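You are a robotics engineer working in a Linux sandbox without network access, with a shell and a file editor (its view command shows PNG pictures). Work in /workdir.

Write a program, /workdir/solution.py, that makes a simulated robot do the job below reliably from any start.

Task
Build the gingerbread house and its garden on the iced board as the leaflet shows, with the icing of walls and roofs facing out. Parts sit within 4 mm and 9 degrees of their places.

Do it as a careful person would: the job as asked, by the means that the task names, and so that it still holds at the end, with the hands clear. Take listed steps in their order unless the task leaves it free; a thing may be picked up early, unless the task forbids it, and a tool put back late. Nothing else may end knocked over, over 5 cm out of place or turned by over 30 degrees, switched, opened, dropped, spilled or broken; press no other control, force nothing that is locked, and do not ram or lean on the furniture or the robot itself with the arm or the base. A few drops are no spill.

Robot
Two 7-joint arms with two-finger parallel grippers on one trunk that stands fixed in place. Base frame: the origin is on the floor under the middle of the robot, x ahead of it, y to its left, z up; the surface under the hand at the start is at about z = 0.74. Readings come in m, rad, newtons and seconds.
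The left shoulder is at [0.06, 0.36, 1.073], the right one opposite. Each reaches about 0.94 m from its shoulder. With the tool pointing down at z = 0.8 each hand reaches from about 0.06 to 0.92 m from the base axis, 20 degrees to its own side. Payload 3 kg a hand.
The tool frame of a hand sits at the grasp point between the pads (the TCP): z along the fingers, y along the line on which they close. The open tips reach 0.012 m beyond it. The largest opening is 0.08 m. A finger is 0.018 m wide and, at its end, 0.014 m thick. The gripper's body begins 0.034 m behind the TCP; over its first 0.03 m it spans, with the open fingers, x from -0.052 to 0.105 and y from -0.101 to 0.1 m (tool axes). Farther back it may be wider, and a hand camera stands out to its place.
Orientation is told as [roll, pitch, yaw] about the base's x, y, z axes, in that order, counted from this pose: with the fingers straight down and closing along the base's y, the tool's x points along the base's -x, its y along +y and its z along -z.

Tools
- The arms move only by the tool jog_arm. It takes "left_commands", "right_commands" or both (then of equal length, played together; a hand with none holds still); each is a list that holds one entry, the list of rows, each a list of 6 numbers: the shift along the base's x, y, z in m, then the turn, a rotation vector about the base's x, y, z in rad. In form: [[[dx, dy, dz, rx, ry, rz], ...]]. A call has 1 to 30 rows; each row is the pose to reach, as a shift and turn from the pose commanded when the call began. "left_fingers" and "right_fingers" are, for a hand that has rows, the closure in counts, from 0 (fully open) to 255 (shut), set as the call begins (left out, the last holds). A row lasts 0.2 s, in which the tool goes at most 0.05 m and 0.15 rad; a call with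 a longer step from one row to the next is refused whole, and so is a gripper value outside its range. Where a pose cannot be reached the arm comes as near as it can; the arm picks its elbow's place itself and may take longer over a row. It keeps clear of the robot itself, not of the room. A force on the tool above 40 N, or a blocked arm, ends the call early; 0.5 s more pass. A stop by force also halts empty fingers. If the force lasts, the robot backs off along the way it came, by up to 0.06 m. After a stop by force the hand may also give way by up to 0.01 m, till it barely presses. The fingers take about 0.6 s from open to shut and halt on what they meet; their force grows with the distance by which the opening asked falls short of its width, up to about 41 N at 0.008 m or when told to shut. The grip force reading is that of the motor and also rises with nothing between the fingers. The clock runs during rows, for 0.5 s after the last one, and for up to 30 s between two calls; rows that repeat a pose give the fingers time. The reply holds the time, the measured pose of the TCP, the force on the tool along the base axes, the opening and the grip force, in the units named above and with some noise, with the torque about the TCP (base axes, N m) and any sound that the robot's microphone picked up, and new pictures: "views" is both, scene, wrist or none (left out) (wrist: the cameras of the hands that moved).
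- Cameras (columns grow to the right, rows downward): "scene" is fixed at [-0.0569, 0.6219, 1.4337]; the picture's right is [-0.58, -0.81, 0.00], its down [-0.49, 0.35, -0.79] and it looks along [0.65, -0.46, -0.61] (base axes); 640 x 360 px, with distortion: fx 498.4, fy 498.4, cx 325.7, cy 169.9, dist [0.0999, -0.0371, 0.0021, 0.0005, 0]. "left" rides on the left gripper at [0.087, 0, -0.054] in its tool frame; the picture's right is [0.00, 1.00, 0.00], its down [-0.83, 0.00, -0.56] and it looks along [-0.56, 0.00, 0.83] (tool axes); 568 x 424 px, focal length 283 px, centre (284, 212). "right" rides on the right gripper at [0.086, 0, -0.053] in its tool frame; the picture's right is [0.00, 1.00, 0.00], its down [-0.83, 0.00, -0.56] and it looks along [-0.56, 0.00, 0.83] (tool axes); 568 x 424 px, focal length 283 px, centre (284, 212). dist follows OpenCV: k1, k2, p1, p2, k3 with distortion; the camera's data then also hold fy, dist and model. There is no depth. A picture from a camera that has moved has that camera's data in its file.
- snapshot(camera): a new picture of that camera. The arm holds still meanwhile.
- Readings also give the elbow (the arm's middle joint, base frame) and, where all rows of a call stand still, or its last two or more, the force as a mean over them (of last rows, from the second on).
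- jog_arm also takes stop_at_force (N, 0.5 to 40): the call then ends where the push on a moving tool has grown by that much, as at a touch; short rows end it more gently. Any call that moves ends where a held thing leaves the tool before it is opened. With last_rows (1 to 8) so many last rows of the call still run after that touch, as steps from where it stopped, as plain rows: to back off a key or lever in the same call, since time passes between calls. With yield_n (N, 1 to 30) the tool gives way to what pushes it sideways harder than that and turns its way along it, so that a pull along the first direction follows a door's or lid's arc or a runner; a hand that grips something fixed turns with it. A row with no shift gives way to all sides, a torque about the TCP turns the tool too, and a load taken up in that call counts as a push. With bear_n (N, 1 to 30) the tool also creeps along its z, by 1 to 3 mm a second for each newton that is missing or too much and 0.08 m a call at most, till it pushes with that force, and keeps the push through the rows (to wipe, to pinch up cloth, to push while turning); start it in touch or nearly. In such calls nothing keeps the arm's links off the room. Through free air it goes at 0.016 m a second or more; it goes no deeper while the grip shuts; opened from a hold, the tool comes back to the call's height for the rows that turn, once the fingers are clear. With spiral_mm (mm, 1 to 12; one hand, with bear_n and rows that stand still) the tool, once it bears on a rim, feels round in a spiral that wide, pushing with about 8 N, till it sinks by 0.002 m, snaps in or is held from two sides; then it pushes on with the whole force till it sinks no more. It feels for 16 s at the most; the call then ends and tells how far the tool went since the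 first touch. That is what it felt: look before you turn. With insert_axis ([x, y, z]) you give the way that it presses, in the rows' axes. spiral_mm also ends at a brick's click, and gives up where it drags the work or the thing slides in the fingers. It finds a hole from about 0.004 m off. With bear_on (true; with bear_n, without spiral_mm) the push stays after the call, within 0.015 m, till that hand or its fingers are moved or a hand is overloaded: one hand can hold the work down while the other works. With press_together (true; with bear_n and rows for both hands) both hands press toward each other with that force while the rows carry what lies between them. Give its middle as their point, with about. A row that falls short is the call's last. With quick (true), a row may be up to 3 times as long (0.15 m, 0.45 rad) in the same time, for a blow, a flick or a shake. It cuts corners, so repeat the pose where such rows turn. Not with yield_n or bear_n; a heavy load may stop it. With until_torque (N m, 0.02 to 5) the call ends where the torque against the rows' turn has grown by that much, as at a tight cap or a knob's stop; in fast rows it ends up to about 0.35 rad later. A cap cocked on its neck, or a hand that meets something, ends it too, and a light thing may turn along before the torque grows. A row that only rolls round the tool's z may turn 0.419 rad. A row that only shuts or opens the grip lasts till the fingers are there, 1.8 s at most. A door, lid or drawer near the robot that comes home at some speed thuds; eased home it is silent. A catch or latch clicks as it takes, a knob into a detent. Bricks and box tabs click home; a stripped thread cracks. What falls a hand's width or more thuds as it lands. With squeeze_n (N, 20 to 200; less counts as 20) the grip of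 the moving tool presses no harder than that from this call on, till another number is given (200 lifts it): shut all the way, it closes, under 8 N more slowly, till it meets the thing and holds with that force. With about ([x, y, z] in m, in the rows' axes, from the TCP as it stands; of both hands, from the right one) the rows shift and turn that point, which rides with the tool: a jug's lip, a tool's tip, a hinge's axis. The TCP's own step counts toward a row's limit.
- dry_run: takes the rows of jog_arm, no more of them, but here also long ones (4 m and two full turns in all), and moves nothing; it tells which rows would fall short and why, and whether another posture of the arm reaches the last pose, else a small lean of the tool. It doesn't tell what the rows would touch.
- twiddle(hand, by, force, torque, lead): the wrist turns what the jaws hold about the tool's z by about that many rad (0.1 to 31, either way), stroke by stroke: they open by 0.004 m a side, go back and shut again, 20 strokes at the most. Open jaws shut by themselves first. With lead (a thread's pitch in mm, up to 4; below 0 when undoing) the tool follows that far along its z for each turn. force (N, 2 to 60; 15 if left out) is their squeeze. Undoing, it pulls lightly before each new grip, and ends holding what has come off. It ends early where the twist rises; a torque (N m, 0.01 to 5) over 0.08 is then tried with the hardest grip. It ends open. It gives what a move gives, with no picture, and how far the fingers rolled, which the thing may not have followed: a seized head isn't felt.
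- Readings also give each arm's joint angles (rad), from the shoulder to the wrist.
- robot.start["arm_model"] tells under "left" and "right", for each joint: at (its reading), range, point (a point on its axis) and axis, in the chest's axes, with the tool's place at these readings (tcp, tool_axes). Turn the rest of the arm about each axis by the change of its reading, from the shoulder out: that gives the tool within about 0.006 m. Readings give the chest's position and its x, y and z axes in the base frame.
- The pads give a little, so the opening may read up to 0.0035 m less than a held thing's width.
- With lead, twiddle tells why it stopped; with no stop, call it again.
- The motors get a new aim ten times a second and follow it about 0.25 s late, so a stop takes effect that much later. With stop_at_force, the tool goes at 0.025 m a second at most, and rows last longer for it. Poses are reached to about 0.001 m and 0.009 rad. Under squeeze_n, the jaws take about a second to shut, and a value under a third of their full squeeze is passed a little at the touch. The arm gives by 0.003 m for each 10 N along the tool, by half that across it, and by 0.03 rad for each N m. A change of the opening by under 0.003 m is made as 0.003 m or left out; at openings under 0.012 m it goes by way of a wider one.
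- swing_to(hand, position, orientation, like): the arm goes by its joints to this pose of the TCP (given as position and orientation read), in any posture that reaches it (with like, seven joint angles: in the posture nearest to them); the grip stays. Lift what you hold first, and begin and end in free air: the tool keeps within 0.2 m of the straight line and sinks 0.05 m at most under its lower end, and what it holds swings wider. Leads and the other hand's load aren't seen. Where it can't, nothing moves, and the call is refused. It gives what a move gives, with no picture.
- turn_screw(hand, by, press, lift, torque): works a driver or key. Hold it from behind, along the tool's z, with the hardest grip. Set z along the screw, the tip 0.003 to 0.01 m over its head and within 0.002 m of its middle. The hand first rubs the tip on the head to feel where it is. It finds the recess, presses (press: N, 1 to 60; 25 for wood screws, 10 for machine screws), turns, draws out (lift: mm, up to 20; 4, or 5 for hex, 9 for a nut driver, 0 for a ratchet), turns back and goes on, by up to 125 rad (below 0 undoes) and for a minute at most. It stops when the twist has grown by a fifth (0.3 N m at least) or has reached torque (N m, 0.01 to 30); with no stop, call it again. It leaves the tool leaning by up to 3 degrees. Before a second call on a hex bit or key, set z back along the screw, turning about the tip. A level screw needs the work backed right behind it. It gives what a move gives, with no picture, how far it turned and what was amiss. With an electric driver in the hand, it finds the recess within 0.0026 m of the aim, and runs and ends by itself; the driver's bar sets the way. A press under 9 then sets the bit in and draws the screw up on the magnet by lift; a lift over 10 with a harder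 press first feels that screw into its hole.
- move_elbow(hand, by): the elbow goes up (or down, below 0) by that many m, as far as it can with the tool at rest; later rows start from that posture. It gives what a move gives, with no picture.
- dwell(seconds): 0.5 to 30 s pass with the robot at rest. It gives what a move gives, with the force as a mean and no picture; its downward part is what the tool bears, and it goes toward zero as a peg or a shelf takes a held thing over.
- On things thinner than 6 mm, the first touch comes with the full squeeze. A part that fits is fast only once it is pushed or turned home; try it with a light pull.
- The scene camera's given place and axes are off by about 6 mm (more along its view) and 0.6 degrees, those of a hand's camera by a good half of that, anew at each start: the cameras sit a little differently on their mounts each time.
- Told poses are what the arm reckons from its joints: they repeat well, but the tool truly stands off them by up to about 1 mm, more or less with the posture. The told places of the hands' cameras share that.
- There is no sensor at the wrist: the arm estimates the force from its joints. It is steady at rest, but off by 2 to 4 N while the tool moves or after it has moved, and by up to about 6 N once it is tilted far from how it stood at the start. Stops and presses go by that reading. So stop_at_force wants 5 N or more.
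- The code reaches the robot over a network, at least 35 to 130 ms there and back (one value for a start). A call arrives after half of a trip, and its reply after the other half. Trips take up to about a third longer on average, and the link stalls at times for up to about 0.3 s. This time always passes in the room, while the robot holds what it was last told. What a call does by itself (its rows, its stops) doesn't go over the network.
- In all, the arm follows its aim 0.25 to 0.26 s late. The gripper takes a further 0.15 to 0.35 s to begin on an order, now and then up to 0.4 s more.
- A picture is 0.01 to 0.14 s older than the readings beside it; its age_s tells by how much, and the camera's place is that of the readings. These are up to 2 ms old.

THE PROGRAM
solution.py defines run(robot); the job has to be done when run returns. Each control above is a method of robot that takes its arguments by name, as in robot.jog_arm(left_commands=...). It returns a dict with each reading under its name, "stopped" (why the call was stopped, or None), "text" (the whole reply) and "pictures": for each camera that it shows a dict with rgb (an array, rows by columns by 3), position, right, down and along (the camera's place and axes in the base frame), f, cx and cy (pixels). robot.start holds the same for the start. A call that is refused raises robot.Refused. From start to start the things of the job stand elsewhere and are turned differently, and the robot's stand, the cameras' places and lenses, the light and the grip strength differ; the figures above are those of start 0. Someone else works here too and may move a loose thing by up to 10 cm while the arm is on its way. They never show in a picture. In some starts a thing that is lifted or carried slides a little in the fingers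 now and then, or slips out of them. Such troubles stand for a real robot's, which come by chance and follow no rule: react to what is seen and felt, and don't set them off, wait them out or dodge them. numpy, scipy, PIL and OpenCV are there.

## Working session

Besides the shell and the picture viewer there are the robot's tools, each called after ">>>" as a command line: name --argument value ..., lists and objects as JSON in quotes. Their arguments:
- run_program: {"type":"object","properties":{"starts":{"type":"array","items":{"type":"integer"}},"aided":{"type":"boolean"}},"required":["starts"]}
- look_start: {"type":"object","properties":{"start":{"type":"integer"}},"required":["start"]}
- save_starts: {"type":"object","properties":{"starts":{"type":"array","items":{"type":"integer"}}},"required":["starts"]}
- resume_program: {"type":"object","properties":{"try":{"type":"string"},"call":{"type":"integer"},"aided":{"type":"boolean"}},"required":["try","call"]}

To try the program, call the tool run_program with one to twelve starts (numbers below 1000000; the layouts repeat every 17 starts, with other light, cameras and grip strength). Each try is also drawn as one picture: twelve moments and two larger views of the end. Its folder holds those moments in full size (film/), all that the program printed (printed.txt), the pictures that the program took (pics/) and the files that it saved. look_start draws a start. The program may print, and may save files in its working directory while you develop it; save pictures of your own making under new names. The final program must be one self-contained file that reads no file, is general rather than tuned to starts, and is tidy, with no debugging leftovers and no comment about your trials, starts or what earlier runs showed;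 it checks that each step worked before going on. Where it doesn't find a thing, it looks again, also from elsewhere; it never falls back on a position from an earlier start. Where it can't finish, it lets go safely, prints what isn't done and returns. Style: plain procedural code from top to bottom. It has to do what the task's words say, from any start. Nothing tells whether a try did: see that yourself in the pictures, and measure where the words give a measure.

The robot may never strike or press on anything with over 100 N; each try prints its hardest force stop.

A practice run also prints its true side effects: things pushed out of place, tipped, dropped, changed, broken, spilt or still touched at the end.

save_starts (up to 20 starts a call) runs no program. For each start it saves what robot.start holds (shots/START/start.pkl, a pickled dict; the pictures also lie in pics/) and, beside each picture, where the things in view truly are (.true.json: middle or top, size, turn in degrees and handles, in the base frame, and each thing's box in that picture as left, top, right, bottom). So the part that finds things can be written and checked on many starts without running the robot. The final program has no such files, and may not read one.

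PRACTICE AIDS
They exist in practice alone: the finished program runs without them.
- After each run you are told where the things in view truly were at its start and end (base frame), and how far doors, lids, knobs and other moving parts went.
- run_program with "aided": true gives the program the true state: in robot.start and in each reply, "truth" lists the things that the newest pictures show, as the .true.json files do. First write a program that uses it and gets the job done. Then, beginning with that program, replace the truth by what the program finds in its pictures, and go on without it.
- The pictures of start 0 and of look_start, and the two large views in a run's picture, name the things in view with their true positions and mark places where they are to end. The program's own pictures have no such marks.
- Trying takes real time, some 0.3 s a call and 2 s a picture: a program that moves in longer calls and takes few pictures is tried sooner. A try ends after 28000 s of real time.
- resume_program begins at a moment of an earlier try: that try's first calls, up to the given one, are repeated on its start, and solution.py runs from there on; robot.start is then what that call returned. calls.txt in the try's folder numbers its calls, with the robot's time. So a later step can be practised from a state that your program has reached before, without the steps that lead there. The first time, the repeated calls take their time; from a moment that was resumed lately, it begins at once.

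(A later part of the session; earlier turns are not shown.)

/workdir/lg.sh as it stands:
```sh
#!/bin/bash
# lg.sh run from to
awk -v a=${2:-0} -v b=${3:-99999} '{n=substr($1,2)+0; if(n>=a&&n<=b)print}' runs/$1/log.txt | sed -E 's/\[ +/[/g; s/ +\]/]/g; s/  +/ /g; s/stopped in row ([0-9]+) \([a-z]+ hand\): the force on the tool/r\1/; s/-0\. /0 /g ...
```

```bash
cd /workdir; export OMP_NUM_THREADS=1 OPENBLAS_NUM_THREADS=1; ./lg.sh 045_start189 300 470 150 | grep -v ' held\|watch' | sed -n '/STEP chimney/,$p' | head -16; sed -n 1,132p src/d_arm.py; cat src/h_corner.py
```

```text
[340 642s] STEP chimney
[340 642s] PLAN chimney 1s None
[340 642s] try without ['tall fir tip'] False
[340 642s] try without ['tall fir tip', 'tall fir foot'] False
[340 642s] try without ['tall fir tip', 'tall fir foot', 'fence'] False
[340 642s] PLAN chimney 0s None
[340 642s] TURN chimney 0s None
[340 642s] ROUGH chimney 6s l w36 p[-1 1 41] z[0.28 -0.27 -0.92] c1.4 g8.0 s0.0
[346 663s] TROUBLE the chimney is not seen where it was s0.00 n150
[362 694s] REVIEW chimney lost s0.00
[362 694s] search chimney s0.75 [955. 357.3 739.][-0.7 -0.5 166.3]
[362 694s] NEAR [0.9 0.4 0.76] 3s missing [] 0
[362 694s] STEP chimney
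[362 694s] PLAN chimney 0s None
[362 694s] try without ['tall fir tip'] False
[362 694s] try without ['tall fir tip', 'fence'] False
# ---------------------------------------------------------------------------------------------------
# The arms: their shape, their reach and their moves
# ---------------------------------------------------------------------------------------------------

FULL_OPENING = 80 * MM
SQUEEZE = 20                      # newtons; gingerbread cracks in a harder grip
TOUCH = 7                         # newtons at which a careful move stops
FINGERS_DOWN = np.diag([-1.0, 1.0, -1.0])
PALM = np.array([[(-23, -103, -50), (23, 103, -33)], [(-35, -106, -105), (35, 106, -50)],
                 [(-53, -23, -94), (-30, 23, -42)], [(66, -24, -64), (105, 24, -41)], [(66, -24, -90), (115, 24, -60)],
                 [(30, -12, -115), (90, 12, -66)], [(-50, -50, -250), (50, 50, -105)]]) * MM
FINGER = np.array([[(-9, 0, -10), (9, 14.5, 10.5)], [(-10.5, 0, -22), (10.5, 21, -10)],
                   [(-10.5, 0, -36), (10.5, 27, -22)]]) * MM
LINK_RADIUS = 68 * MM
UPPER_RADIUS = 115 * MM           # of the upper arm and the shoulder
HANDS_APART = 9 * MM              # what a travelling hand keeps from the other one
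OUT_OF_REACH = "out of reach"
ROUTES = [(room * MM, back, rise, draw) for room, back in ((18, 0), (18, 0.06), (8, 0), (8, 0.04))
          for rise in (0, 0.02, 0.04, 0.06, 0.09, 0.12, 0.16, 0.2, 0.26) for draw in (0, 0.3)]
PARKS = [(0.55, 0.2, 0.3), (0.45, 0.3, 0.34), (0.42, 0.04, 0.3), (0.3, 0.4, 0.38)]
SIDESTEPS = np.array([(0, 0.25, 0.05), (0, 0.15, 0), (0.08, 0.1, 0.05), (-0.1, 0.1, 0.1), (0, 0, 0.1), (0, 0.06, 0)])
BOX_CORNERS = np.indices((2, 2, 2)).reshape(3, -1).T


class Dropped(Trouble):
    """The held part has left the fingers."""


def hand_boxes(opening):
    finger = FINGER + (0, min(opening, FULL_OPENING) / 2, 0)
    return np.concatenate([finger, np.sort(finger * (1, -1, 1), axis=1), PALM])


def box_corners(boxes):
    return boxes[:, BOX_CORNERS, [0, 1, 2]].reshape(-1, 3)


def box_points(boxes, spacing):
    grids = [np.stack(np.meshgrid(*[np.linspace(a, b, int((b - a) / spacing) + 2) for a, b in box.T]), -1)
             for box in boxes]
    return np.vstack([grid[np.isclose(grid[..., None, :], box).any((-1, -2))] for grid, box in zip(grids, boxes)])


def tool_pose(job, hand):
    rotation = Rotation.from_euler("xyz", job.reading[hand + "_orientation"]).as_matrix()
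    return frame(rotation @ FINGERS_DOWN, job.reading[hand + "_position"] + job.bias[hand])


def grip_force(job, hand):
    return job.reading[hand + "_grasp_force"]


def joint_angles(job, hand):
    return np.array(job.reading[hand + "_joint angles"])


def plain_posture(joints):
    """The same posture of the arm, with the shoulder turned back if it has swung over."""
    if abs(joints[2]) < np.pi / 2:
        return joints
    return np.r_[joints[0] - np.pi * np.sign(joints[0]), -joints[1], joints[2] - np.pi * np.sign(joints[2]), joints[3:]]


def forward(arm, joints):
    """For rows of joint angles: the tool's poses, and a point on each joint's axis with that axis."""
    moved = np.tile(np.eye(4), (len(joints), 1, 1))
    points, axes = np.zeros((2, len(joints), 7, 3))
    for k, (point, axis) in enumerate(zip(arm["points"], arm["axes"])):
        points[:, k] = moved[:, :3, :3] @ point + moved[:, :3, 3]
        axes[:, k] = moved[:, :3, :3] @ axis
        angle = (joints[:, k] - arm["at"][k])[:, None, None]
        cross = np.cross(np.eye(3), axis)
        step = np.tile(np.eye(4), (len(joints), 1, 1))
        step[:, :3, :3] += np.sin(angle) * cross + (1 - np.cos(angle)) * (cross @ cross)
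        step[:, :3, 3] = point - step[:, :3, :3] @ point
        moved = moved @ step
    return moved @ arm["tool"], points, axes


def read_arm(start, hand):
    model = start["arm_model"][hand]
    chest = frame(np.array(start["chest axes"]).T, start["chest position"])
    ranges = np.array(model["range"])
    limits = ranges + (0.1, -0.1)
    limits[3, 0], limits[5, 0] = 0.66, 0.2     # short of the stretched elbow and the stretched wrist
    return dict(at=np.array(model["at"]), limits=limits, ranges=ranges, points=carry(chest, np.array(model["point"])),
                axes=unit(np.array(model["axis"]) @ chest[:3, :3].T),
                tool=chest @ frame(Rotation.from_matrix(np.array(model["tool_axes"]).T).as_matrix(), model["tcp"]))


def solve_joints(arm, poses, joints=None, bounds="limits"):
    """Joint angles for each of the poses, and a cost of that posture: infinite where there is none."""
    low, high = arm[bounds].T
    if not len(poses):
        return np.zeros((0, 7)), np.zeros(0)
    if joints is None:
        wrist = poses[:, :3, 3] - 0.2 * poses[:, :3, 2] - arm["points"][0]
        swing = -np.arctan2(wrist[:, 1], wrist[:, 0])
        upright = poses[:, :3, :3] @ FINGERS_DOWN
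        roll = np.arctan2(upright[:, 1, 0] - upright[:, 0, 1], upright[:, 0, 0] + upright[:, 1, 1]) + swing
        middle = (low[6] + high[6]) / 2
        joints = np.tile([0, 0.4, 0, 1.8, 0, 1.0, 0], (len(poses), 1))
        joints[:, 0], joints[:, 6] = swing, (roll - middle + np.pi) % (2 * np.pi) - np.pi + middle
    joints = np.clip(joints, low, high)
    ease = np.array([1, 1, 0.25, 1, 1, 1, 1])
    solved, active = np.zeros(len(poses), bool), np.arange(len(poses))
    for _ in range(30):
        tools, points, axes = forward(arm, joints[active])
        miss = np.c_[(poses[active, :3, 3] - tools[:, :3, 3]) * 3, rotation_vector(poses[active] @ inverse(tools))]
        done = np.linalg.norm(miss, axis=1) < 0.003
        solved[active[done]] = True
        effect = np.concatenate([np.cross(axes, tools[:, None, :3, 3] - points) * 3, axes], 2)[~done]
        active, miss = active[~done], miss[~done]
        if not len(active):
            break
        weighted = effect * ease[:, None]
        step = (weighted @ np.linalg.solve(np.swapaxes(effect, 1, 2) @ weighted + 0.002 * np.eye(6),
                                           miss[..., None]))[..., 0]
        step /= np.maximum(np.abs(step).max(1, keepdims=True) / 0.4, 1)
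        joints[active] = np.clip(joints[active] + step, low, high)
    room = np.minimum(joints - low, high - joints)
    cost = np.sum(np.maximum(1 - room / 0.4, 0) ** 2, 1) + 0.15 * (joints[:, 2] ** 2 + joints[:, 4] ** 2)
    return joints, np.where(solved, cost, np.inf)


def link_balls(arm, joints):
    """For rows of joint angles, the middles of balls that cover the forearm and the wrist."""
    _, points, _ = forward(arm, joints)
    forearm = [points[:, 3] + (points[:, 5] - points[:, 3]) * share for share in np.linspace(0, 1, 6)]
    return np.stack(forearm + [points[:, 6]], 1)


# ---------------------------------------------------------------------------------------------------
# Getting at a part that lies in a corner, or leans on something
# ---------------------------------------------------------------------------------------------------

def leaning_tools(job, count, lean):
    """Random rotations of the tool, with the fingers down but for a lean of about that much."""
    tools = np.tile(np.eye(4), (count, 1, 1))
    leans = Rotation.from_rotvec(job.random.normal(0, lean, (count, 3)) * (1, 1, 0))
    headings = Rotation.from_euler("z", job.random.uniform(0, 2 * np.pi, (count, 1)))
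    tools[:, :3, :3] = (leans * headings).as_matrix() @ FINGERS_DOWN
    return tools


def rough_grip(job, part, points, tool):
    """The grip of the tool once it is centred on the part's points and clear of the floor, if that would hold."""
    for count in range(3):
        local = carry(inverse(tool), points)
        inset = pad_inset(local)
        if np.sum(inset > 2 * MM) < 4:
            return None
        low, high = local[inset > 0, 1].min(), local[inset > 0, 1].max()
        tool = tool @ shift(y=(low + high) / 2)
        tips = carry(tool, box_corners(hand_boxes(high - low + SPARE)[[0, 3]]))
        lack = (floor_height(job, tips) + 1.5 * MM - tips[:, 2]).max()
        if lack <= 0 or count == 2:
            break
        tool = shifted(tool, (lack + 0.1 * MM) * UP)
    width, grip = high - low, inverse(part["pose"]) @ tool
    slope = max(reach[inset > -2 * MM].max() - reach[inset > 2 * MM].max() for reach in (local[:, 1], -local[:, 1]))
    one, other = [local[(inset > 0) & (np.abs(local[:, 1] - end) < 0.7 * MM), ::2] for end in (low, high)]
    slant = np.linalg.norm(one[:, None] - other, axis=2).min() / max(width, MM)
    if 5 * MM < width < 74 * MM and slope < 2.3 * MM and slant < 0.45 and only_pads_touch(part["shape"], grip, width):
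        lever = np.linalg.norm(carry(inverse(grip), part["shape"]["middle"])[::2])
        shallow = max(one[:, 1].min(), other[:, 1].min(), 4 * MM) - 4 * MM
        return SimpleNamespace(grip=grip, width=width, cost=3 * slant + 400 * slope + 25 * lever + 250 * shallow)
    return None


def rough_plan(job, part):
    """A plan that gets the part up somehow, to lay it down in the open, or None."""
    points = carry(part["pose"], np.vstack([part["shape"]["edges"][::2, :3], part["shape"]["skin"]]))
    around, holds = surroundings(job, [part]), []
    stops = [make_stop(part["pose"], 10 * MM, spare, cost) for spare, cost in ((SPARE, 0), (6 * MM, 1))]
    for _ in range(5):
        tools = leaning_tools(job, 6000, 0.35)
        tools[:, :3, 3] = job.random.choice(points, len(tools))
        tools[:, :3, 3] -= tools[:, :3, 2] * job.random.uniform(0, 7 * MM, (len(tools), 1))
        grips = [grip for grip in (rough_grip(job, part, points, tool) for tool in tools) if grip]
        holds += all_holds(job, grips, stops, around)
        if len(holds) > 20:
            break
    if not holds:
        return None
    return SimpleNamespace(first=SimpleNamespace(rough=True, **vars(min(holds, key=lambda hold: hold.cost))), last=None)


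def laying_poses(job, hand):
    """Poses of the tool in which its load is just over a free spot of the table, the best for it to lie in first."""
    shape, around = job.held[hand]["shape"], surroundings(job, other_than=hand)
    boxes, tools = hand_boxes(job.width[hand] + SPARE), leaning_tools(job, 4000, 0.5)
    tools = shifted(tools, table_spots(job, len(tools)) - (tools @ job.in_hand[hand] @ shift(*shape["middle"]))[:, :3, 3])
    load, lowest = lowest_corner(shape, tools @ job.in_hand[hand]), placed_points(tools, box_corners(boxes))[..., 2].min(1)
    fall = np.maximum(load - lowest + 2 * MM, 0)
    tools[:, 2, 3] += job.table + fall - load
    poses = tools @ job.in_hand[hand]
    tilt = np.arccos(np.clip(np.max([poses[:, 2, :3] @ rest[2, :3] for rest in shape["rests"]], 0), -1, 1))
    joints, strain = solve_joints(job.arms[hand], tools)
    cost = 2 * tilt + 150 * fall + strain + np.linalg.norm(tools[:, :2, 3] - job.aim[hand][:2, 3], axis=1)
    balls = link_balls(job.arms[hand], joints)
    free = [(cost[k] + 3 * crowding(around, poses[k], shape), k) for k in np.argsort(cost)[:400] if np.isfinite(cost[k])
            and all(boxes_clearance(without_floor(around), tools[k] @ shift(z=-back), boxes) > 8 * MM
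                    for back in (0, STAND_OFF))
            and links_clearance(around, balls[k]) > 10 * MM]
    return [tools[k] for _, k in sorted(free)[:12]]


def pushing_ways(job, part, around):
    """The free ways by which the part can slide. Those after which it is easiest to take come first."""
    shape, ways = part["shape"], []
    skin = carry(part["pose"], shape["skin"][::2])
    loose = KDTree(np.vstack([carry(thing["pose"], thing["shape"]["skin"])
                              for thing in [job.leaflet] + resting_parts(job) if thing is not part]))
    for way in [length * turn(z=angle * DEG)[:3, 0] for length in (0.035, 0.06) for angle in range(0, 360, 30)]:
        moved = dict(part, pose=shifted(part["pose"], way))
        ahead, out = middle_of(moved)[:2] - job.board["pose"][:2, 3]
        gaps = [loose.query(skin + share * way)[0].min() for share in np.linspace(0, 1.1, 12)]
        blocked = np.diff([intrusion(job, shape, each["pose"], [part]) for each in (part, moved)])[0] > 0.01
        if ahead > -0.15 and abs(out) < 0.5 and min(gaps) > min(gaps[0] - MM, 3 * MM) and not blocked:
            ways.append((len(all_holds(job, grips_of(shape), source_stops(job, moved), around)) + gaps[-1], way))
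    return [way for _, way in sorted(ways, key=lambda pair: -pair[0])]


def fingers_behind(job, part, way, opening):
    """Poses of the tool with one finger's tip low down behind the part."""
    tools, middle, forth = leaning_tools(job, 3000, 0.27), middle_of(part), unit(way)
    skin, floor = carry(part["pose"], part["shape"]["skin"]), floor_height(job, middle)
    tip, other = [placed_points(tools, box_corners(box[None])) for box in hand_boxes(opening)[[0, 3]]]
    both = np.concatenate([tip, other], 1)
    front = tip if opening else both
    places = middle - front.mean(1)
    places += np.outer((skin @ forth).min() - 5 * MM - places @ forth - (front @ forth).max(1), forth)
    places[:, 2] = floor + 2.5 * MM - both[..., 2].min(1)
    return shifted(tools, places)[tip[..., 2].min(1) - both[..., 2].min(1) < min(0.15 * np.ptp(skin[:, 2]), 5 * MM)]


def pushing_plan(job, part):
    """How a finger can slide a part out of a corner in which it cannot be taken, or None."""
    around, whole = [near(surroundings(job, without), middle_of(part), 0.4) for without in ([part], [])]
    back = shift(z=-STAND_OFF)
    hand = min(HANDS, key=lambda each: np.linalg.norm(job.arms[each]["points"][0] - middle_of(part)))
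    for way, opening in product(pushing_ways(job, part, around), (0, FULL_OPENING)):
        starts, stroke = fingers_behind(job, part, way, opening), way + 5 * MM * unit(way)
        joints, cost = solve_joints(job.arms[hand], starts)
        for moved in (starts @ back, shifted(starts, stroke), shifted(starts, stroke) @ back):
            cost += solve_joints(job.arms[hand], moved, joints)[1]
        balls = link_balls(job.arms[hand], joints)
        for k in np.argsort(cost)[:np.isfinite(cost).sum()]:
            tests = [(whole, starts[k] @ shift(z=-share * STAND_OFF)) for share in (0, 0.5, 1)]
            tests += [(around, shifted(starts[k], share * stroke) @ last)
                      for share in (0.5, 1) for last in (np.eye(4), back)]
            if (all(boxes_clearance(zone, tool, hand_boxes(opening), 5 * MM) > 0.5 * MM for zone, tool in tests)
                    and links_clearance(around, balls[k]) > 10 * MM):
                return SimpleNamespace(hand=hand, opening=opening, start=starts[k], stroke=stroke)
    return None
```

```bash
cd /workdir; ls; wc -l src/*.py; cat cfg.py; ls runs | tail -15
```

```text
bak
build.py
c1.py
c2.py
cfg.py
dev.py
e1.py
e10.py
e11.py
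e12.py
e13.py
e14.py
e15.py
e16.py
e17.py
e18.py
e19.py
e2.py
e20.py
e21.py
e22.py
e23.py
e24.py
e25.py
e26.py
e27.py
e28.py
e29.py
e3.py
e30.py
e31.py
e32.py
e33.py
e34.py
e35.py
e4.py
e5.py
e6.py
e7.py
e8.py
e9.py
ed.py
found0.pkl
found14.pkl
found3.pkl
found7.pkl
found9.pkl
geo.py
kd.py
ks.py
lg.sh
lib0.py
lint.py
m1.py
m2.py
m3.py
m4.py
o1
o1.txt
o2
o2.txt
pics
rev_014_start0.pkl
rev_018_start104.pkl
runs
shots
sol_keep.py
solution.py
src
start0
t1.py
t10.py
t11.py
t12.py
t2.py
t20.py
t21.pkl
t21.py
t22.py
t23.py
t24.py
t25.py
t26.py
t27.py
t28.py
t29.py
t3.py
t30.py
t31.py
t32.py
t33.py
t34.py
t35.py
t36.py
t37.py
t38.py
t4.py
t40.py
t41.py
t42.py
t43.py
t44.py
t45.py
t46.py
t47.py
t48.py
t49.py
t5.py
t50.py
t51.py
t52.py
t53.py
t54.py
t55.py
t56.py
t57.py
t58.py
t59.py
t6.py
t60.py
t61.py
t62.py
t63.py
t64.py
t65.py
t66.py
t7.py
t70.py
t71.py
t72.py
t73.py
t74.py
t75.py
t76.py
t77.py
t78.py
t79.py
t8.py
t80.py
t81.py
t82.py
t83.py
t84.py
t85.py
t86.py
t87.py
t88.py
t89.py
t9.py
t90.py
t91.py
t92.py
t93.py
t94.py
t95.py
t96.py
t97.py
t98.py
t_cal.py
t_col.py
tail_drop.py
tail_log.py
tail_resume.py
tail_survey.py
tt.py
v1.py
v2.py
x_crush.py
x_dry.py
x_gab.py
x_ho.py
x_lift.py
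x_rel.py
x_rel2.py
   290 src/a_geometry.py
   165 src/b_kit.py
   208 src/c_vision.py
   407 src/d_arm.py
   209 src/e_board.py
   301 src/f_search.py
   444 src/g_plan.py
   124 src/h_corner.py
   180 src/i_track.py
   380 src/j_work.py
   181 src/z_main.py
  2889 total
CAP=4500
043_start175
043_start176
043_start177
044_start178
044_start179
044_start180
044_start181
044_start182
044_start183
045_start184
045_start185
045_start186
045_start187
045_start188
045_start189
```

```bash
cd /workdir; cat src/d_arm.py src/h_corner.py
```

```text
# ---------------------------------------------------------------------------------------------------
# The arms: their shape, their reach and their moves
# ---------------------------------------------------------------------------------------------------

FULL_OPENING = 80 * MM
SQUEEZE = 20                      # newtons; gingerbread cracks in a harder grip
TOUCH = 7                         # newtons at which a careful move stops
FINGERS_DOWN = np.diag([-1.0, 1.0, -1.0])
PALM = np.array([[(-23, -103, -50), (23, 103, -33)], [(-35, -106, -105), (35, 106, -50)],
                 [(-53, -23, -94), (-30, 23, -42)], [(66, -24, -64), (105, 24, -41)], [(66, -24, -90), (115, 24, -60)],
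                 [(30, -12, -115), (90, 12, -66)], [(-50, -50, -250), (50, 50, -105)]]) * MM
FINGER = np.array([[(-9, 0, -10), (9, 14.5, 10.5)], [(-10.5, 0, -22), (10.5, 21, -10)],
                   [(-10.5, 0, -36), (10.5, 27, -22)]]) * MM
LINK_RADIUS = 68 * MM
UPPER_RADIUS = 115 * MM           # of the upper arm and the shoulder
HANDS_APART = 9 * MM              # what a travelling hand keeps from the other one
OUT_OF_REACH = "out of reach"
ROUTES = [(room * MM, back, rise, draw) for room, back in ((18, 0), (18, 0.06), (8, 0), (8, 0.04))
          for rise in (0, 0.02, 0.04, 0.06, 0.09, 0.12, 0.16, 0.2, 0.26) for draw in (0, 0.3)]
PARKS = [(0.55, 0.2, 0.3), (0.45, 0.3, 0.34), (0.42, 0.04, 0.3), (0.3, 0.4, 0.38)]
SIDESTEPS = np.array([(0, 0.25, 0.05), (0, 0.15, 0), (0.08, 0.1, 0.05), (-0.1, 0.1, 0.1), (0, 0, 0.1), (0, 0.06, 0)])
BOX_CORNERS = np.indices((2, 2, 2)).reshape(3, -1).T


class Dropped(Trouble):
    """The held part has left the fingers."""


def hand_boxes(opening):
    finger = FINGER + (0, min(opening, FULL_OPENING) / 2, 0)
    return np.concatenate([finger, np.sort(finger * (1, -1, 1), axis=1), PALM])


def box_corners(boxes):
    return boxes[:, BOX_CORNERS, [0, 1, 2]].reshape(-1, 3)


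def box_points(boxes, spacing):
    grids = [np.stack(np.meshgrid(*[np.linspace(a, b, int((b - a) / spacing) + 2) for a, b in box.T]), -1)
             for box in boxes]
    return np.vstack([grid[np.isclose(grid[..., None, :], box).any((-1, -2))] for grid, box in zip(grids, boxes)])


def tool_pose(job, hand):
    rotation = Rotation.from_euler("xyz", job.reading[hand + "_orientation"]).as_matrix()
    return frame(rotation @ FINGERS_DOWN, job.reading[hand + "_position"] + job.bias[hand])


def grip_force(job, hand):
    return job.reading[hand + "_grasp_force"]


def joint_angles(job, hand):
    return np.array(job.reading[hand + "_joint angles"])


def plain_posture(joints):
    """The same posture of the arm, with the shoulder turned back if it has swung over."""
    if abs(joints[2]) < np.pi / 2:
        return joints
    return np.r_[joints[0] - np.pi * np.sign(joints[0]), -joints[1], joints[2] - np.pi * np.sign(joints[2]), joints[3:]]


def forward(arm, joints):
    """For rows of joint angles: the tool's poses, and a point on each joint's axis with that axis."""
    moved = np.tile(np.eye(4), (len(joints), 1, 1))
    points, axes = np.zeros((2, len(joints), 7, 3))
    for k, (point, axis) in enumerate(zip(arm["points"], arm["axes"])):
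        points[:, k] = moved[:, :3, :3] @ point + moved[:, :3, 3]
        axes[:, k] = moved[:, :3, :3] @ axis
        angle = (joints[:, k] - arm["at"][k])[:, None, None]
        cross = np.cross(np.eye(3), axis)
        step = np.tile(np.eye(4), (len(joints), 1, 1))
        step[:, :3, :3] += np.sin(angle) * cross + (1 - np.cos(angle)) * (cross @ cross)
        step[:, :3, 3] = point - step[:, :3, :3] @ point
        moved = moved @ step
    return moved @ arm["tool"], points, axes


def read_arm(start, hand):
    model = start["arm_model"][hand]
    chest = frame(np.array(start["chest axes"]).T, start["chest position"])
    ranges = np.array(model["range"])
    limits = ranges + (0.1, -0.1)
    limits[3, 0], limits[5, 0] = 0.66, 0.2     # short of the stretched elbow and the stretched wrist
    return dict(at=np.array(model["at"]), limits=limits, ranges=ranges, points=carry(chest, np.array(model["point"])),
                axes=unit(np.array(model["axis"]) @ chest[:3, :3].T),
                tool=chest @ frame(Rotation.from_matrix(np.array(model["tool_axes"]).T).as_matrix(), model["tcp"]))


def solve_joints(arm, poses, joints=None, bounds="limits"):
    """Joint angles for each of the poses, and a cost of that posture: infinite where there is none."""
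    low, high = arm[bounds].T
    if not len(poses):
        return np.zeros((0, 7)), np.zeros(0)
    if joints is None:
        wrist = poses[:, :3, 3] - 0.2 * poses[:, :3, 2] - arm["points"][0]
        swing = -np.arctan2(wrist[:, 1], wrist[:, 0])
        upright = poses[:, :3, :3] @ FINGERS_DOWN
        roll = np.arctan2(upright[:, 1, 0] - upright[:, 0, 1], upright[:, 0, 0] + upright[:, 1, 1]) + swing
        middle = (low[6] + high[6]) / 2
        joints = np.tile([0, 0.4, 0, 1.8, 0, 1.0, 0], (len(poses), 1))
        joints[:, 0], joints[:, 6] = swing, (roll - middle + np.pi) % (2 * np.pi) - np.pi + middle
    joints = np.clip(joints, low, high)
    ease = np.array([1, 1, 0.25, 1, 1, 1, 1])
    solved, active = np.zeros(len(poses), bool), np.arange(len(poses))
    for _ in range(30):
        tools, points, axes = forward(arm, joints[active])
        miss = np.c_[(poses[active, :3, 3] - tools[:, :3, 3]) * 3, rotation_vector(poses[active] @ inverse(tools))]
        done = np.linalg.norm(miss, axis=1) < 0.003
        solved[active[done]] = True
        effect = np.concatenate([np.cross(axes, tools[:, None, :3, 3] - points) * 3, axes], 2)[~done]
        active, miss = active[~done], miss[~done]
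        if not len(active):
            break
        weighted = effect * ease[:, None]
        step = (weighted @ np.linalg.solve(np.swapaxes(effect, 1, 2) @ weighted + 0.002 * np.eye(6),
                                           miss[..., None]))[..., 0]
        step /= np.maximum(np.abs(step).max(1, keepdims=True) / 0.4, 1)
        joints[active] = np.clip(joints[active] + step, low, high)
    room = np.minimum(joints - low, high - joints)
    cost = np.sum(np.maximum(1 - room / 0.4, 0) ** 2, 1) + 0.15 * (joints[:, 2] ** 2 + joints[:, 4] ** 2)
    return joints, np.where(solved, cost, np.inf)


def link_balls(arm, joints):
    """For rows of joint angles, the middles of balls that cover the forearm and the wrist."""
    _, points, _ = forward(arm, joints)
    forearm = [points[:, 3] + (points[:, 5] - points[:, 3]) * share for share in np.linspace(0, 1, 6)]
    return np.stack(forearm + [points[:, 6]], 1)


def surroundings(job, without=(), other_than=None):
    """What a hand has to keep clear of: points with a margin each, and the big flat things.

    Where the hand is named, that includes the other arm. While a part is missing, it includes all the room
    in which that part could stand."""
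    things = [thing for thing in standing_things(job) if not among(thing, without)]
    groups = [(carry(thing["pose"], thing["shape"]["skin"]), thing.get("margin", 0)) for thing in things]
    if other_than:
        other = OTHER[other_than]
        groups += hand_points(tool_pose(job, other), job.reading[other + "_opening"], HANDS_APART)
        forearm = link_balls(job.arms[other], joint_angles(job, other)[None])[0]
        groups += [(forearm, LINK_RADIUS), (np.linspace(job.arms[other]["points"][1], forearm[0], 4)[:3], UPPER_RADIUS)]
        if job.held[other]:
            groups.append((carry(job.held[other]["pose"], job.held[other]["shape"]["skin"]), 3 * MM))
    floor = job.table + UNSEEN_HEIGHT * bool(missing_parts(job))
    return gather(floor, groups, [thing for thing in things if thing["shape"]["radius"] > 0.15])


@cache
def hand_skin(millimetres):
    """Points on the fingers and points on the palm, for an opening in whole millimetres."""
    boxes = hand_boxes(millimetres * MM)
    return box_points(boxes[:6], 7 * MM), box_points(boxes[6:], 18 * MM)


def hand_points(pose, opening, margin=2 * MM):
    fingers, palm = hand_skin(round(opening / MM))
    return [(carry(pose, fingers), margin), (carry(pose, palm), margin + 10 * MM)]


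def gather(table, groups, slabs=()):
    groups = [(np.full((1, 3), -9.0), 0)] + groups
    return SimpleNamespace(points=np.vstack([points for points, _ in groups]), table=table, slabs=slabs,
                           margins=np.concatenate([np.full(len(points), margin) for points, margin in groups]))


def boxes_clearance(around, pose, boxes, horizon=25 * MM):
    """How far the boxes, given in the frame of the pose, stay from the surroundings, up to the horizon."""
    local = pose[:3, :3].T @ around.points.T - (pose[:3, 3] @ pose[:3, :3])[:, None]
    beyond = np.maximum(boxes[:, 0].min(0)[:, None] - local, local - boxes[:, 1].max(0)[:, None])
    near = np.flatnonzero(beyond.max(0) < horizon + around.margins)
    corners = carry(pose, box_corners(boxes))
    gaps = [horizon, corners[:, 2].min() - around.table]
    gaps += [box_distance(slab["shape"]["box"][None], carry(inverse(slab["pose"]), corners)).min()
             - slab.get("margin", 0) for slab in around.slabs]
    if len(near):
        gaps.append((box_distance(boxes, local[:, near].T) - around.margins[near]).min())
    return min(gaps)


def links_clearance(around, balls):
    gaps = np.linalg.norm(around.points[::4, None] - balls[-3:], axis=2).min(1) - around.margins[::4]
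    wide = around.margins >= LINK_RADIUS
    arms = np.linalg.norm(around.points[wide, None] - balls, axis=2).min(initial=1) - LINK_RADIUS
    return min(gaps.min(), arms, balls[:, 2].min() - around.table) - LINK_RADIUS


def setbacks_at(job, hand, tools, radius):
    """For each pose of the tool, how often things have gone wrong with the hand about there."""
    return sum((np.abs(tools - tool)[:, :3] < (0.35, 0.35, 0.35, radius)).all((1, 2)) for tool in job.setbacks[hand])


def rows_to(job, hand, poses):
    """The poses as rows of a call: shifts and turns from the pose that the hand was last sent to."""
    rows = np.c_[poses[:, :3, 3] - job.aim[hand][:3, 3], rotation_vector(poses @ inverse(job.aim[hand]))]
    for last, row in zip(rows, rows[1:]):
        long_way = row[3:] - 2 * np.pi * unit(row[3:])
        if np.linalg.norm(long_way - last[3:]) < np.linalg.norm(row[3:] - last[3:]):
            row[3:] = long_way
    return rows


def blend(a, b, share):
    rotation = turn(*rotation_vector(b @ inverse(a)) * share) @ a
    return frame(rotation[:3, :3], a[:3, 3] + (b[:3, 3] - a[:3, 3]) * share)


def subdivide(start, poses, step, swing):
    """A path from the start through the poses, in steps no longer than step that turn no more than swing."""
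    path = []
    for a, b in zip([start] + list(poses), poses):
        distance, angle = gap_between(a, b)
        count = int(max(distance / step, angle / swing)) + 1
        path += [blend(a, b, (k + 1) / count) for k in range(count)]


def jog(job, hand, poses, **options):
    """One call of jog_arm. Keeps track of where the hand was sent, and of what it holds."""
    options[hand + "_commands"] = [rows_to(job, hand, poses).tolist()]
    try:
        job.reading = job.robot.jog_arm(squeeze_n=SQUEEZE, **options)
    except job.robot.Refused as refusal:
        raise Blocked(f"a move of the {hand} hand was refused: {refusal}") from None
    now, stopped = tool_pose(job, hand), job.reading["stopped"]
    lag = np.r_[poses[-1][:3, 3] - now[:3, 3], rotation_vector(poses[-1] @ inverse(now))]
    bounds = np.repeat([0.6 * MM, 0.006], 3)
    lag = np.zeros(6) if stopped else np.clip(lag, -bounds, bounds)
    job.aim[hand] = frame((turn(*lag[3:]) @ now)[:3, :3], now[:3, 3] + lag[:3])
    part = job.held[hand]
    if part:
        part["pose"] = shifted(now @ job.in_hand[hand], job.sag[hand])
        if job.reading[hand + "_opening"] < 2 * MM or grip_force(job, hand) < 0.7:
            job.held[hand] = None
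            raise Dropped(f"the {part['kind']} slipped out of the {hand} hand")
        if "left the tool" in str(stopped):
            raise Trouble(f"the {part['kind']} has swung in the {hand} hand")
    return stopped


def follow(job, hand, poses, step, **options):
    """Moves the hand through the poses. Gives why it was stopped, if it was."""
    path = subdivide(job.aim[hand], poses, step, 0.11)
    while len(path):
        turned = np.linalg.norm(rows_to(job, hand, path[:30])[:, 3:], axis=1)
        count = np.argmax(turned > 2.2) if turned.max() > 2.2 else 30
        stopped = jog(job, hand, path[:count], **options)
        if stopped:
            return stopped
        if (np.array(gap_between(job.aim[hand], path[:count][-1])) > (4 * MM, 0.03)).any():
            return OUT_OF_REACH
        path = path[count:]
    return None


def set_opening(job, hand, opening):
    """Opens the fingers that far, or shuts them on what lies between them, and waits till they are there."""
    counts = int(round(255 * (1 - np.clip(opening / FULL_OPENING, 0, 1))))
    jog(job, hand, job.aim[hand][None], **{hand + "_fingers": counts})
    for _ in range(4):
        before = job.reading[hand + "_opening"]
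        if opening and abs(before - opening) < 1.5 * MM:
            break
        jog(job, hand, job.aim[hand][None])
        if abs(job.reading[hand + "_opening"] - before) < 0.4 * MM:
            break
    return job.reading[hand + "_opening"]


def robot_agrees(job, hand, path):
    """Asks the robot whether it can take the hand along the path."""
    picks = np.unique(np.linspace(len(path) - 1, 0, 30).round().astype(int))
    try:
        reply = job.robot.dry_run(**{hand + "_commands": [rows_to(job, hand, path)[picks].tolist()]})
    except job.robot.Refused:
        return False
    return "fall short" not in reply["text"]


def path_is_clear(job, hand, path, seeds, around, opening, room):
    """Whether the hand, its arm and its load keep that much room along the path. They may have less at its ends."""
    joints, cost = solve_joints(job.arms[hand], path, seeds, "ranges")
    if not np.isfinite(cost[2:]).all():
        return False
    balls, boxes, part = link_balls(job.arms[hand], joints), hand_boxes(opening), job.held[hand]
    tests = [lambda k: boxes_clearance(around, path[k], boxes), lambda k: links_clearance(around, balls[k])]
    if part:
        tests.append(lambda k: boxes_clearance(around, path[k] @ job.in_hand[hand], part["shape"]["box"][None]))
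    along = np.r_[0, np.cumsum(np.linalg.norm(np.diff(path[:, :3, 3], axis=0), axis=1))]
    growth = 300 * room ** 2
    for test in tests:
        needed = np.minimum(test(0) + growth * along, test(-1) + growth * (along[-1] - along))
        needed = np.minimum(needed - 1 * MM, room)
        if test(-1) < -1 * MM or any(test(k) < needed[k] for k in np.argsort(np.abs(along - along[-1] / 2))):
            return False
    return True


def find_route(job, hand, goal, around, opening):
    """Stretches that take the hand to the goal: straight if that is free, else back, up, across and down."""
    arm, start = job.arms[hand], job.aim[hand]
    target, cost = solve_joints(arm, goal[None])
    if not np.isfinite(cost[0]):
        return None
    now = plain_posture(joint_angles(job, hand))
    count = int(max(np.abs(target - now).max() / 0.1, gap_between(start, goal)[0] / 0.02)) + 2
    shares = np.linspace(0, 1, count + 1)[1:]
    joints = now + (target - now) * shares[:, None]
    across = forward(arm, joints)[0]
    across[-1] = goal
    lowest, asked = min(start[2, 3], goal[2, 3]), 0
    for room, back, rise, draw in ROUTES:
        backs = [pose @ shift(z=-back) for pose in (start, goal)]
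        ends = [shifted(pose, max(lowest + rise - pose[2, 3], 0) * (UP + draw * unit(arm["points"][0] - pose[:3, 3])))
                for pose in backs]
        across[:, :3, 3] = ends[0][:3, 3] + (ends[1][:3, 3] - ends[0][:3, 3]) * shares[:, None]
        across[:, :3, 3] += np.outer(np.sin(np.pi * shares), unit(arm["points"][0] - across[count // 2, :3, 3])) * draw / 5
        stretches = [subdivide(start, [backs[0], ends[0]], 15 * MM, 1), across,
                     subdivide(ends[1], [backs[1], goal], 15 * MM, 1)]
        path = np.concatenate([start[None], *stretches])
        seeds = np.concatenate([np.tile(now, (len(stretches[0]) + 1, 1)), joints, np.tile(target, (len(stretches[2]), 1))])
        if asked < 8 and path_is_clear(job, hand, path, seeds, around, opening, room):
            asked += 1
            if robot_agrees(job, hand, path):
                thinned = across[np.unique(np.linspace(count - 1, 0, max(count // 2, 1)).round().astype(int))]
                return [backs[:1], ends[:1], list(thinned), backs[1:], [goal]]
    return None


def try_travel(job, hand, goal, opening=None):
    """Takes the hand to the goal by a clear route, and gives whether it got there.

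    Empty fingers narrow before, or widen after."""
    now = job.reading[hand + "_opening"]
    opening = now if opening is None else opening
    route = find_route(job, hand, goal, surroundings(job, other_than=hand), min(now, opening))
    if route is None:
        return False
    if opening < now - 1 * MM:
        set_opening(job, hand, opening)
    for stretch in route:
        if gap_between(job.aim[hand], stretch[-1])[0] > 1.5 * MM or gap_between(job.aim[hand], stretch[-1])[1] > 0.015:
            stopped = follow(job, hand, stretch, 30 * MM if job.held[hand] else 45 * MM)
            if stopped == OUT_OF_REACH:
                return False
            if stopped:
                job.doubts.append(np.r_[job.aim[hand][:2, 3], job.table + 0.03])
                raise Trouble(f"the {hand} hand was stopped on its way: {stopped}")
    if opening > now + 1 * MM:
        set_opening(job, hand, opening)
    return True


def park(job, hand):
    """Takes the hand to its own side, well above the table. A load stays over the table, and low."""
    shoulder = job.arms[hand]["points"][0]
    goals = [frame(FINGERS_DOWN, (shoulder[0] + ahead, shoulder[1] + SIDE[hand] * out, job.table + height))
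             for ahead, out, height in PARKS]
    if job.held[hand]:
        goals = [frame(rotation, carry(job.board["pose"], np.array([-0.05, SIDE[hand] * out, 0.2])))
                 for rotation in (job.aim[hand][:3, :3], FINGERS_DOWN) for out in (0.2, 0.3)]
    for _ in range(3):
        if any(gap_between(job.aim[hand], goal)[0] < 5 * MM or try_travel(job, hand, goal) for goal in goals):
            if not job.held[hand] and is_twisted(job, hand):
                untwist(job, hand)
            return True
        if not step_aside(job, hand):
            break
    return False


def step_aside(job, hand):
    """Draws the hand straight toward its own side, without turning it. Gives whether there was room for that."""
    around, opening = surroundings(job, other_than=hand), job.reading[hand + "_opening"]
    for way in SIDESTEPS * (1, SIDE[hand], 1):
        path = subdivide(job.aim[hand], [job.aim[hand], shifted(job.aim[hand], way)], 15 * MM, 1)
        seeds = np.tile(joint_angles(job, hand), (len(path), 1))
        if path_is_clear(job, hand, path, seeds, around, opening, 8 * MM) and robot_agrees(job, hand, path):
            return not follow(job, hand, path[-1:], 30 * MM)
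    return False


def is_twisted(job, hand):
    return np.abs(joint_angles(job, hand)[[0, 2, 4]]).max() > 2


def untwist(job, hand):
    """Brings the parked arm back to its usual posture."""
    usual = solve_joints(job.arms[hand], job.aim[hand][None])[0][0]
    try:
        job.reading = job.robot.swing_to(hand=hand, position=list(job.reading[hand + "_position"]),
                                         orientation=list(job.reading[hand + "_orientation"]), like=usual.tolist())
    except job.robot.Refused:
        return
    job.aim[hand] = tool_pose(job, hand)


def travel(job, hand, goal, opening=None):
    """Takes the hand to the goal. The other hand makes way if it has to."""
    if try_travel(job, hand, goal, opening):
        return
    if not job.held[OTHER[hand]] and park(job, OTHER[hand]) and try_travel(job, hand, goal, opening):
        return
    if not (park(job, hand) and try_travel(job, hand, goal, opening)):
        raise Blocked(f"the {hand} hand finds no way")
# ---------------------------------------------------------------------------------------------------
# Getting at a part that lies in a corner, or leans on something
# ---------------------------------------------------------------------------------------------------

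def leaning_tools(job, count, lean):
    """Random rotations of the tool, with the fingers down but for a lean of about that much."""
    tools = np.tile(np.eye(4), (count, 1, 1))
    leans = Rotation.from_rotvec(job.random.normal(0, lean, (count, 3)) * (1, 1, 0))
    headings = Rotation.from_euler("z", job.random.uniform(0, 2 * np.pi, (count, 1)))
    tools[:, :3, :3] = (leans * headings).as_matrix() @ FINGERS_DOWN
    return tools


def rough_grip(job, part, points, tool):
    """The grip of the tool once it is centred on the part's points and clear of the floor, if that would hold."""
    for count in range(3):
        local = carry(inverse(tool), points)
        inset = pad_inset(local)
        if np.sum(inset > 2 * MM) < 4:
            return None
        low, high = local[inset > 0, 1].min(), local[inset > 0, 1].max()
        tool = tool @ shift(y=(low + high) / 2)
        tips = carry(tool, box_corners(hand_boxes(high - low + SPARE)[[0, 3]]))
        lack = (floor_height(job, tips) + 1.5 * MM - tips[:, 2]).max()
        if lack <= 0 or count == 2:
            break
        tool = shifted(tool, (lack + 0.1 * MM) * UP)
    width, grip = high - low, inverse(part["pose"]) @ tool
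    slope = max(reach[inset > -2 * MM].max() - reach[inset > 2 * MM].max() for reach in (local[:, 1], -local[:, 1]))
    one, other = [local[(inset > 0) & (np.abs(local[:, 1] - end) < 0.7 * MM), ::2] for end in (low, high)]
    slant = np.linalg.norm(one[:, None] - other, axis=2).min() / max(width, MM)
    if 5 * MM < width < 74 * MM and slope < 2.3 * MM and slant < 0.45 and only_pads_touch(part["shape"], grip, width):
        lever = np.linalg.norm(carry(inverse(grip), part["shape"]["middle"])[::2])
        shallow = max(one[:, 1].min(), other[:, 1].min(), 4 * MM) - 4 * MM
        return SimpleNamespace(grip=grip, width=width, cost=3 * slant + 400 * slope + 25 * lever + 250 * shallow)
    return None


def rough_plan(job, part):
    """A plan that gets the part up somehow, to lay it down in the open, or None."""
    points = carry(part["pose"], np.vstack([part["shape"]["edges"][::2, :3], part["shape"]["skin"]]))
    around, holds = surroundings(job, [part]), []
    stops = [make_stop(part["pose"], 10 * MM, spare, cost) for spare, cost in ((SPARE, 0), (6 * MM, 1))]
    for _ in range(5):
        tools = leaning_tools(job, 6000, 0.35)
        tools[:, :3, 3] = job.random.choice(points, len(tools))
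        tools[:, :3, 3] -= tools[:, :3, 2] * job.random.uniform(0, 7 * MM, (len(tools), 1))
        grips = [grip for grip in (rough_grip(job, part, points, tool) for tool in tools) if grip]
        holds += all_holds(job, grips, stops, around)
        if len(holds) > 20:
            break
    if not holds:
        return None
    return SimpleNamespace(first=SimpleNamespace(rough=True, **vars(min(holds, key=lambda hold: hold.cost))), last=None)


def laying_poses(job, hand):
    """Poses of the tool in which its load is just over a free spot of the table, the best for it to lie in first."""
    shape, around = job.held[hand]["shape"], surroundings(job, other_than=hand)
    boxes, tools = hand_boxes(job.width[hand] + SPARE), leaning_tools(job, 4000, 0.5)
    tools = shifted(tools, table_spots(job, len(tools)) - (tools @ job.in_hand[hand] @ shift(*shape["middle"]))[:, :3, 3])
    load, lowest = lowest_corner(shape, tools @ job.in_hand[hand]), placed_points(tools, box_corners(boxes))[..., 2].min(1)
    fall = np.maximum(load - lowest + 2 * MM, 0)
    tools[:, 2, 3] += job.table + fall - load
    poses = tools @ job.in_hand[hand]
    tilt = np.arccos(np.clip(np.max([poses[:, 2, :3] @ rest[2, :3] for rest in shape["rests"]], 0), -1, 1))
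    joints, strain = solve_joints(job.arms[hand], tools)
    cost = 2 * tilt + 150 * fall + strain + np.linalg.norm(tools[:, :2, 3] - job.aim[hand][:2, 3], axis=1)
    balls = link_balls(job.arms[hand], joints)
    free = [(cost[k] + 3 * crowding(around, poses[k], shape), k) for k in np.argsort(cost)[:400] if np.isfinite(cost[k])
            and all(boxes_clearance(without_floor(around), tools[k] @ shift(z=-back), boxes) > 8 * MM
                    for back in (0, STAND_OFF))
            and links_clearance(around, balls[k]) > 10 * MM]
    return [tools[k] for _, k in sorted(free)[:12]]


def pushing_ways(job, part, around):
    """The free ways by which the part can slide. Those after which it is easiest to take come first."""
    shape, ways = part["shape"], []
    skin = carry(part["pose"], shape["skin"][::2])
    loose = KDTree(np.vstack([carry(thing["pose"], thing["shape"]["skin"])
                              for thing in [job.leaflet] + resting_parts(job) if thing is not part]))
    for way in [length * turn(z=angle * DEG)[:3, 0] for length in (0.035, 0.06) for angle in range(0, 360, 30)]:
        moved = dict(part, pose=shifted(part["pose"], way))
        ahead, out = middle_of(moved)[:2] - job.board["pose"][:2, 3]
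        gaps = [loose.query(skin + share * way)[0].min() for share in np.linspace(0, 1.1, 12)]
        blocked = np.diff([intrusion(job, shape, each["pose"], [part]) for each in (part, moved)])[0] > 0.01
        if ahead > -0.15 and abs(out) < 0.5 and min(gaps) > min(gaps[0] - MM, 3 * MM) and not blocked:
            ways.append((len(all_holds(job, grips_of(shape), source_stops(job, moved), around)) + gaps[-1], way))
    return [way for _, way in sorted(ways, key=lambda pair: -pair[0])]


def fingers_behind(job, part, way, opening):
    """Poses of the tool with one finger's tip low down behind the part."""
    tools, middle, forth = leaning_tools(job, 3000, 0.27), middle_of(part), unit(way)
    skin, floor = carry(part["pose"], part["shape"]["skin"]), floor_height(job, middle)
    tip, other = [placed_points(tools, box_corners(box[None])) for box in hand_boxes(opening)[[0, 3]]]
    both = np.concatenate([tip, other], 1)
    front = tip if opening else both
    places = middle - front.mean(1)
    places += np.outer((skin @ forth).min() - 5 * MM - places @ forth - (front @ forth).max(1), forth)
    places[:, 2] = floor + 2.5 * MM - both[..., 2].min(1)
    return shifted(tools, places)[tip[..., 2].min(1) - both[..., 2].min(1) < min(0.15 * np.ptp(skin[:, 2]), 5 * MM)]


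def pushing_plan(job, part):
    """How a finger can slide a part out of a corner in which it cannot be taken, or None."""
    around, whole = [near(surroundings(job, without), middle_of(part), 0.4) for without in ([part], [])]
    back = shift(z=-STAND_OFF)
    hand = min(HANDS, key=lambda each: np.linalg.norm(job.arms[each]["points"][0] - middle_of(part)))
    for way, opening in product(pushing_ways(job, part, around), (0, FULL_OPENING)):
        starts, stroke = fingers_behind(job, part, way, opening), way + 5 * MM * unit(way)
        joints, cost = solve_joints(job.arms[hand], starts)
        for moved in (starts @ back, shifted(starts, stroke), shifted(starts, stroke) @ back):
            cost += solve_joints(job.arms[hand], moved, joints)[1]
        balls = link_balls(job.arms[hand], joints)
        for k in np.argsort(cost)[:np.isfinite(cost).sum()]:
            tests = [(whole, starts[k] @ shift(z=-share * STAND_OFF)) for share in (0, 0.5, 1)]
            tests += [(around, shifted(starts[k], share * stroke) @ last)
                      for share in (0.5, 1) for last in (np.eye(4), back)]
            if (all(boxes_clearance(zone, tool, hand_boxes(opening), 5 * MM) > 0.5 * MM for zone, tool in tests)
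                    and links_clearance(around, balls[k]) > 10 * MM):
                return SimpleNamespace(hand=hand, opening=opening, start=starts[k], stroke=stroke)
    return None
```

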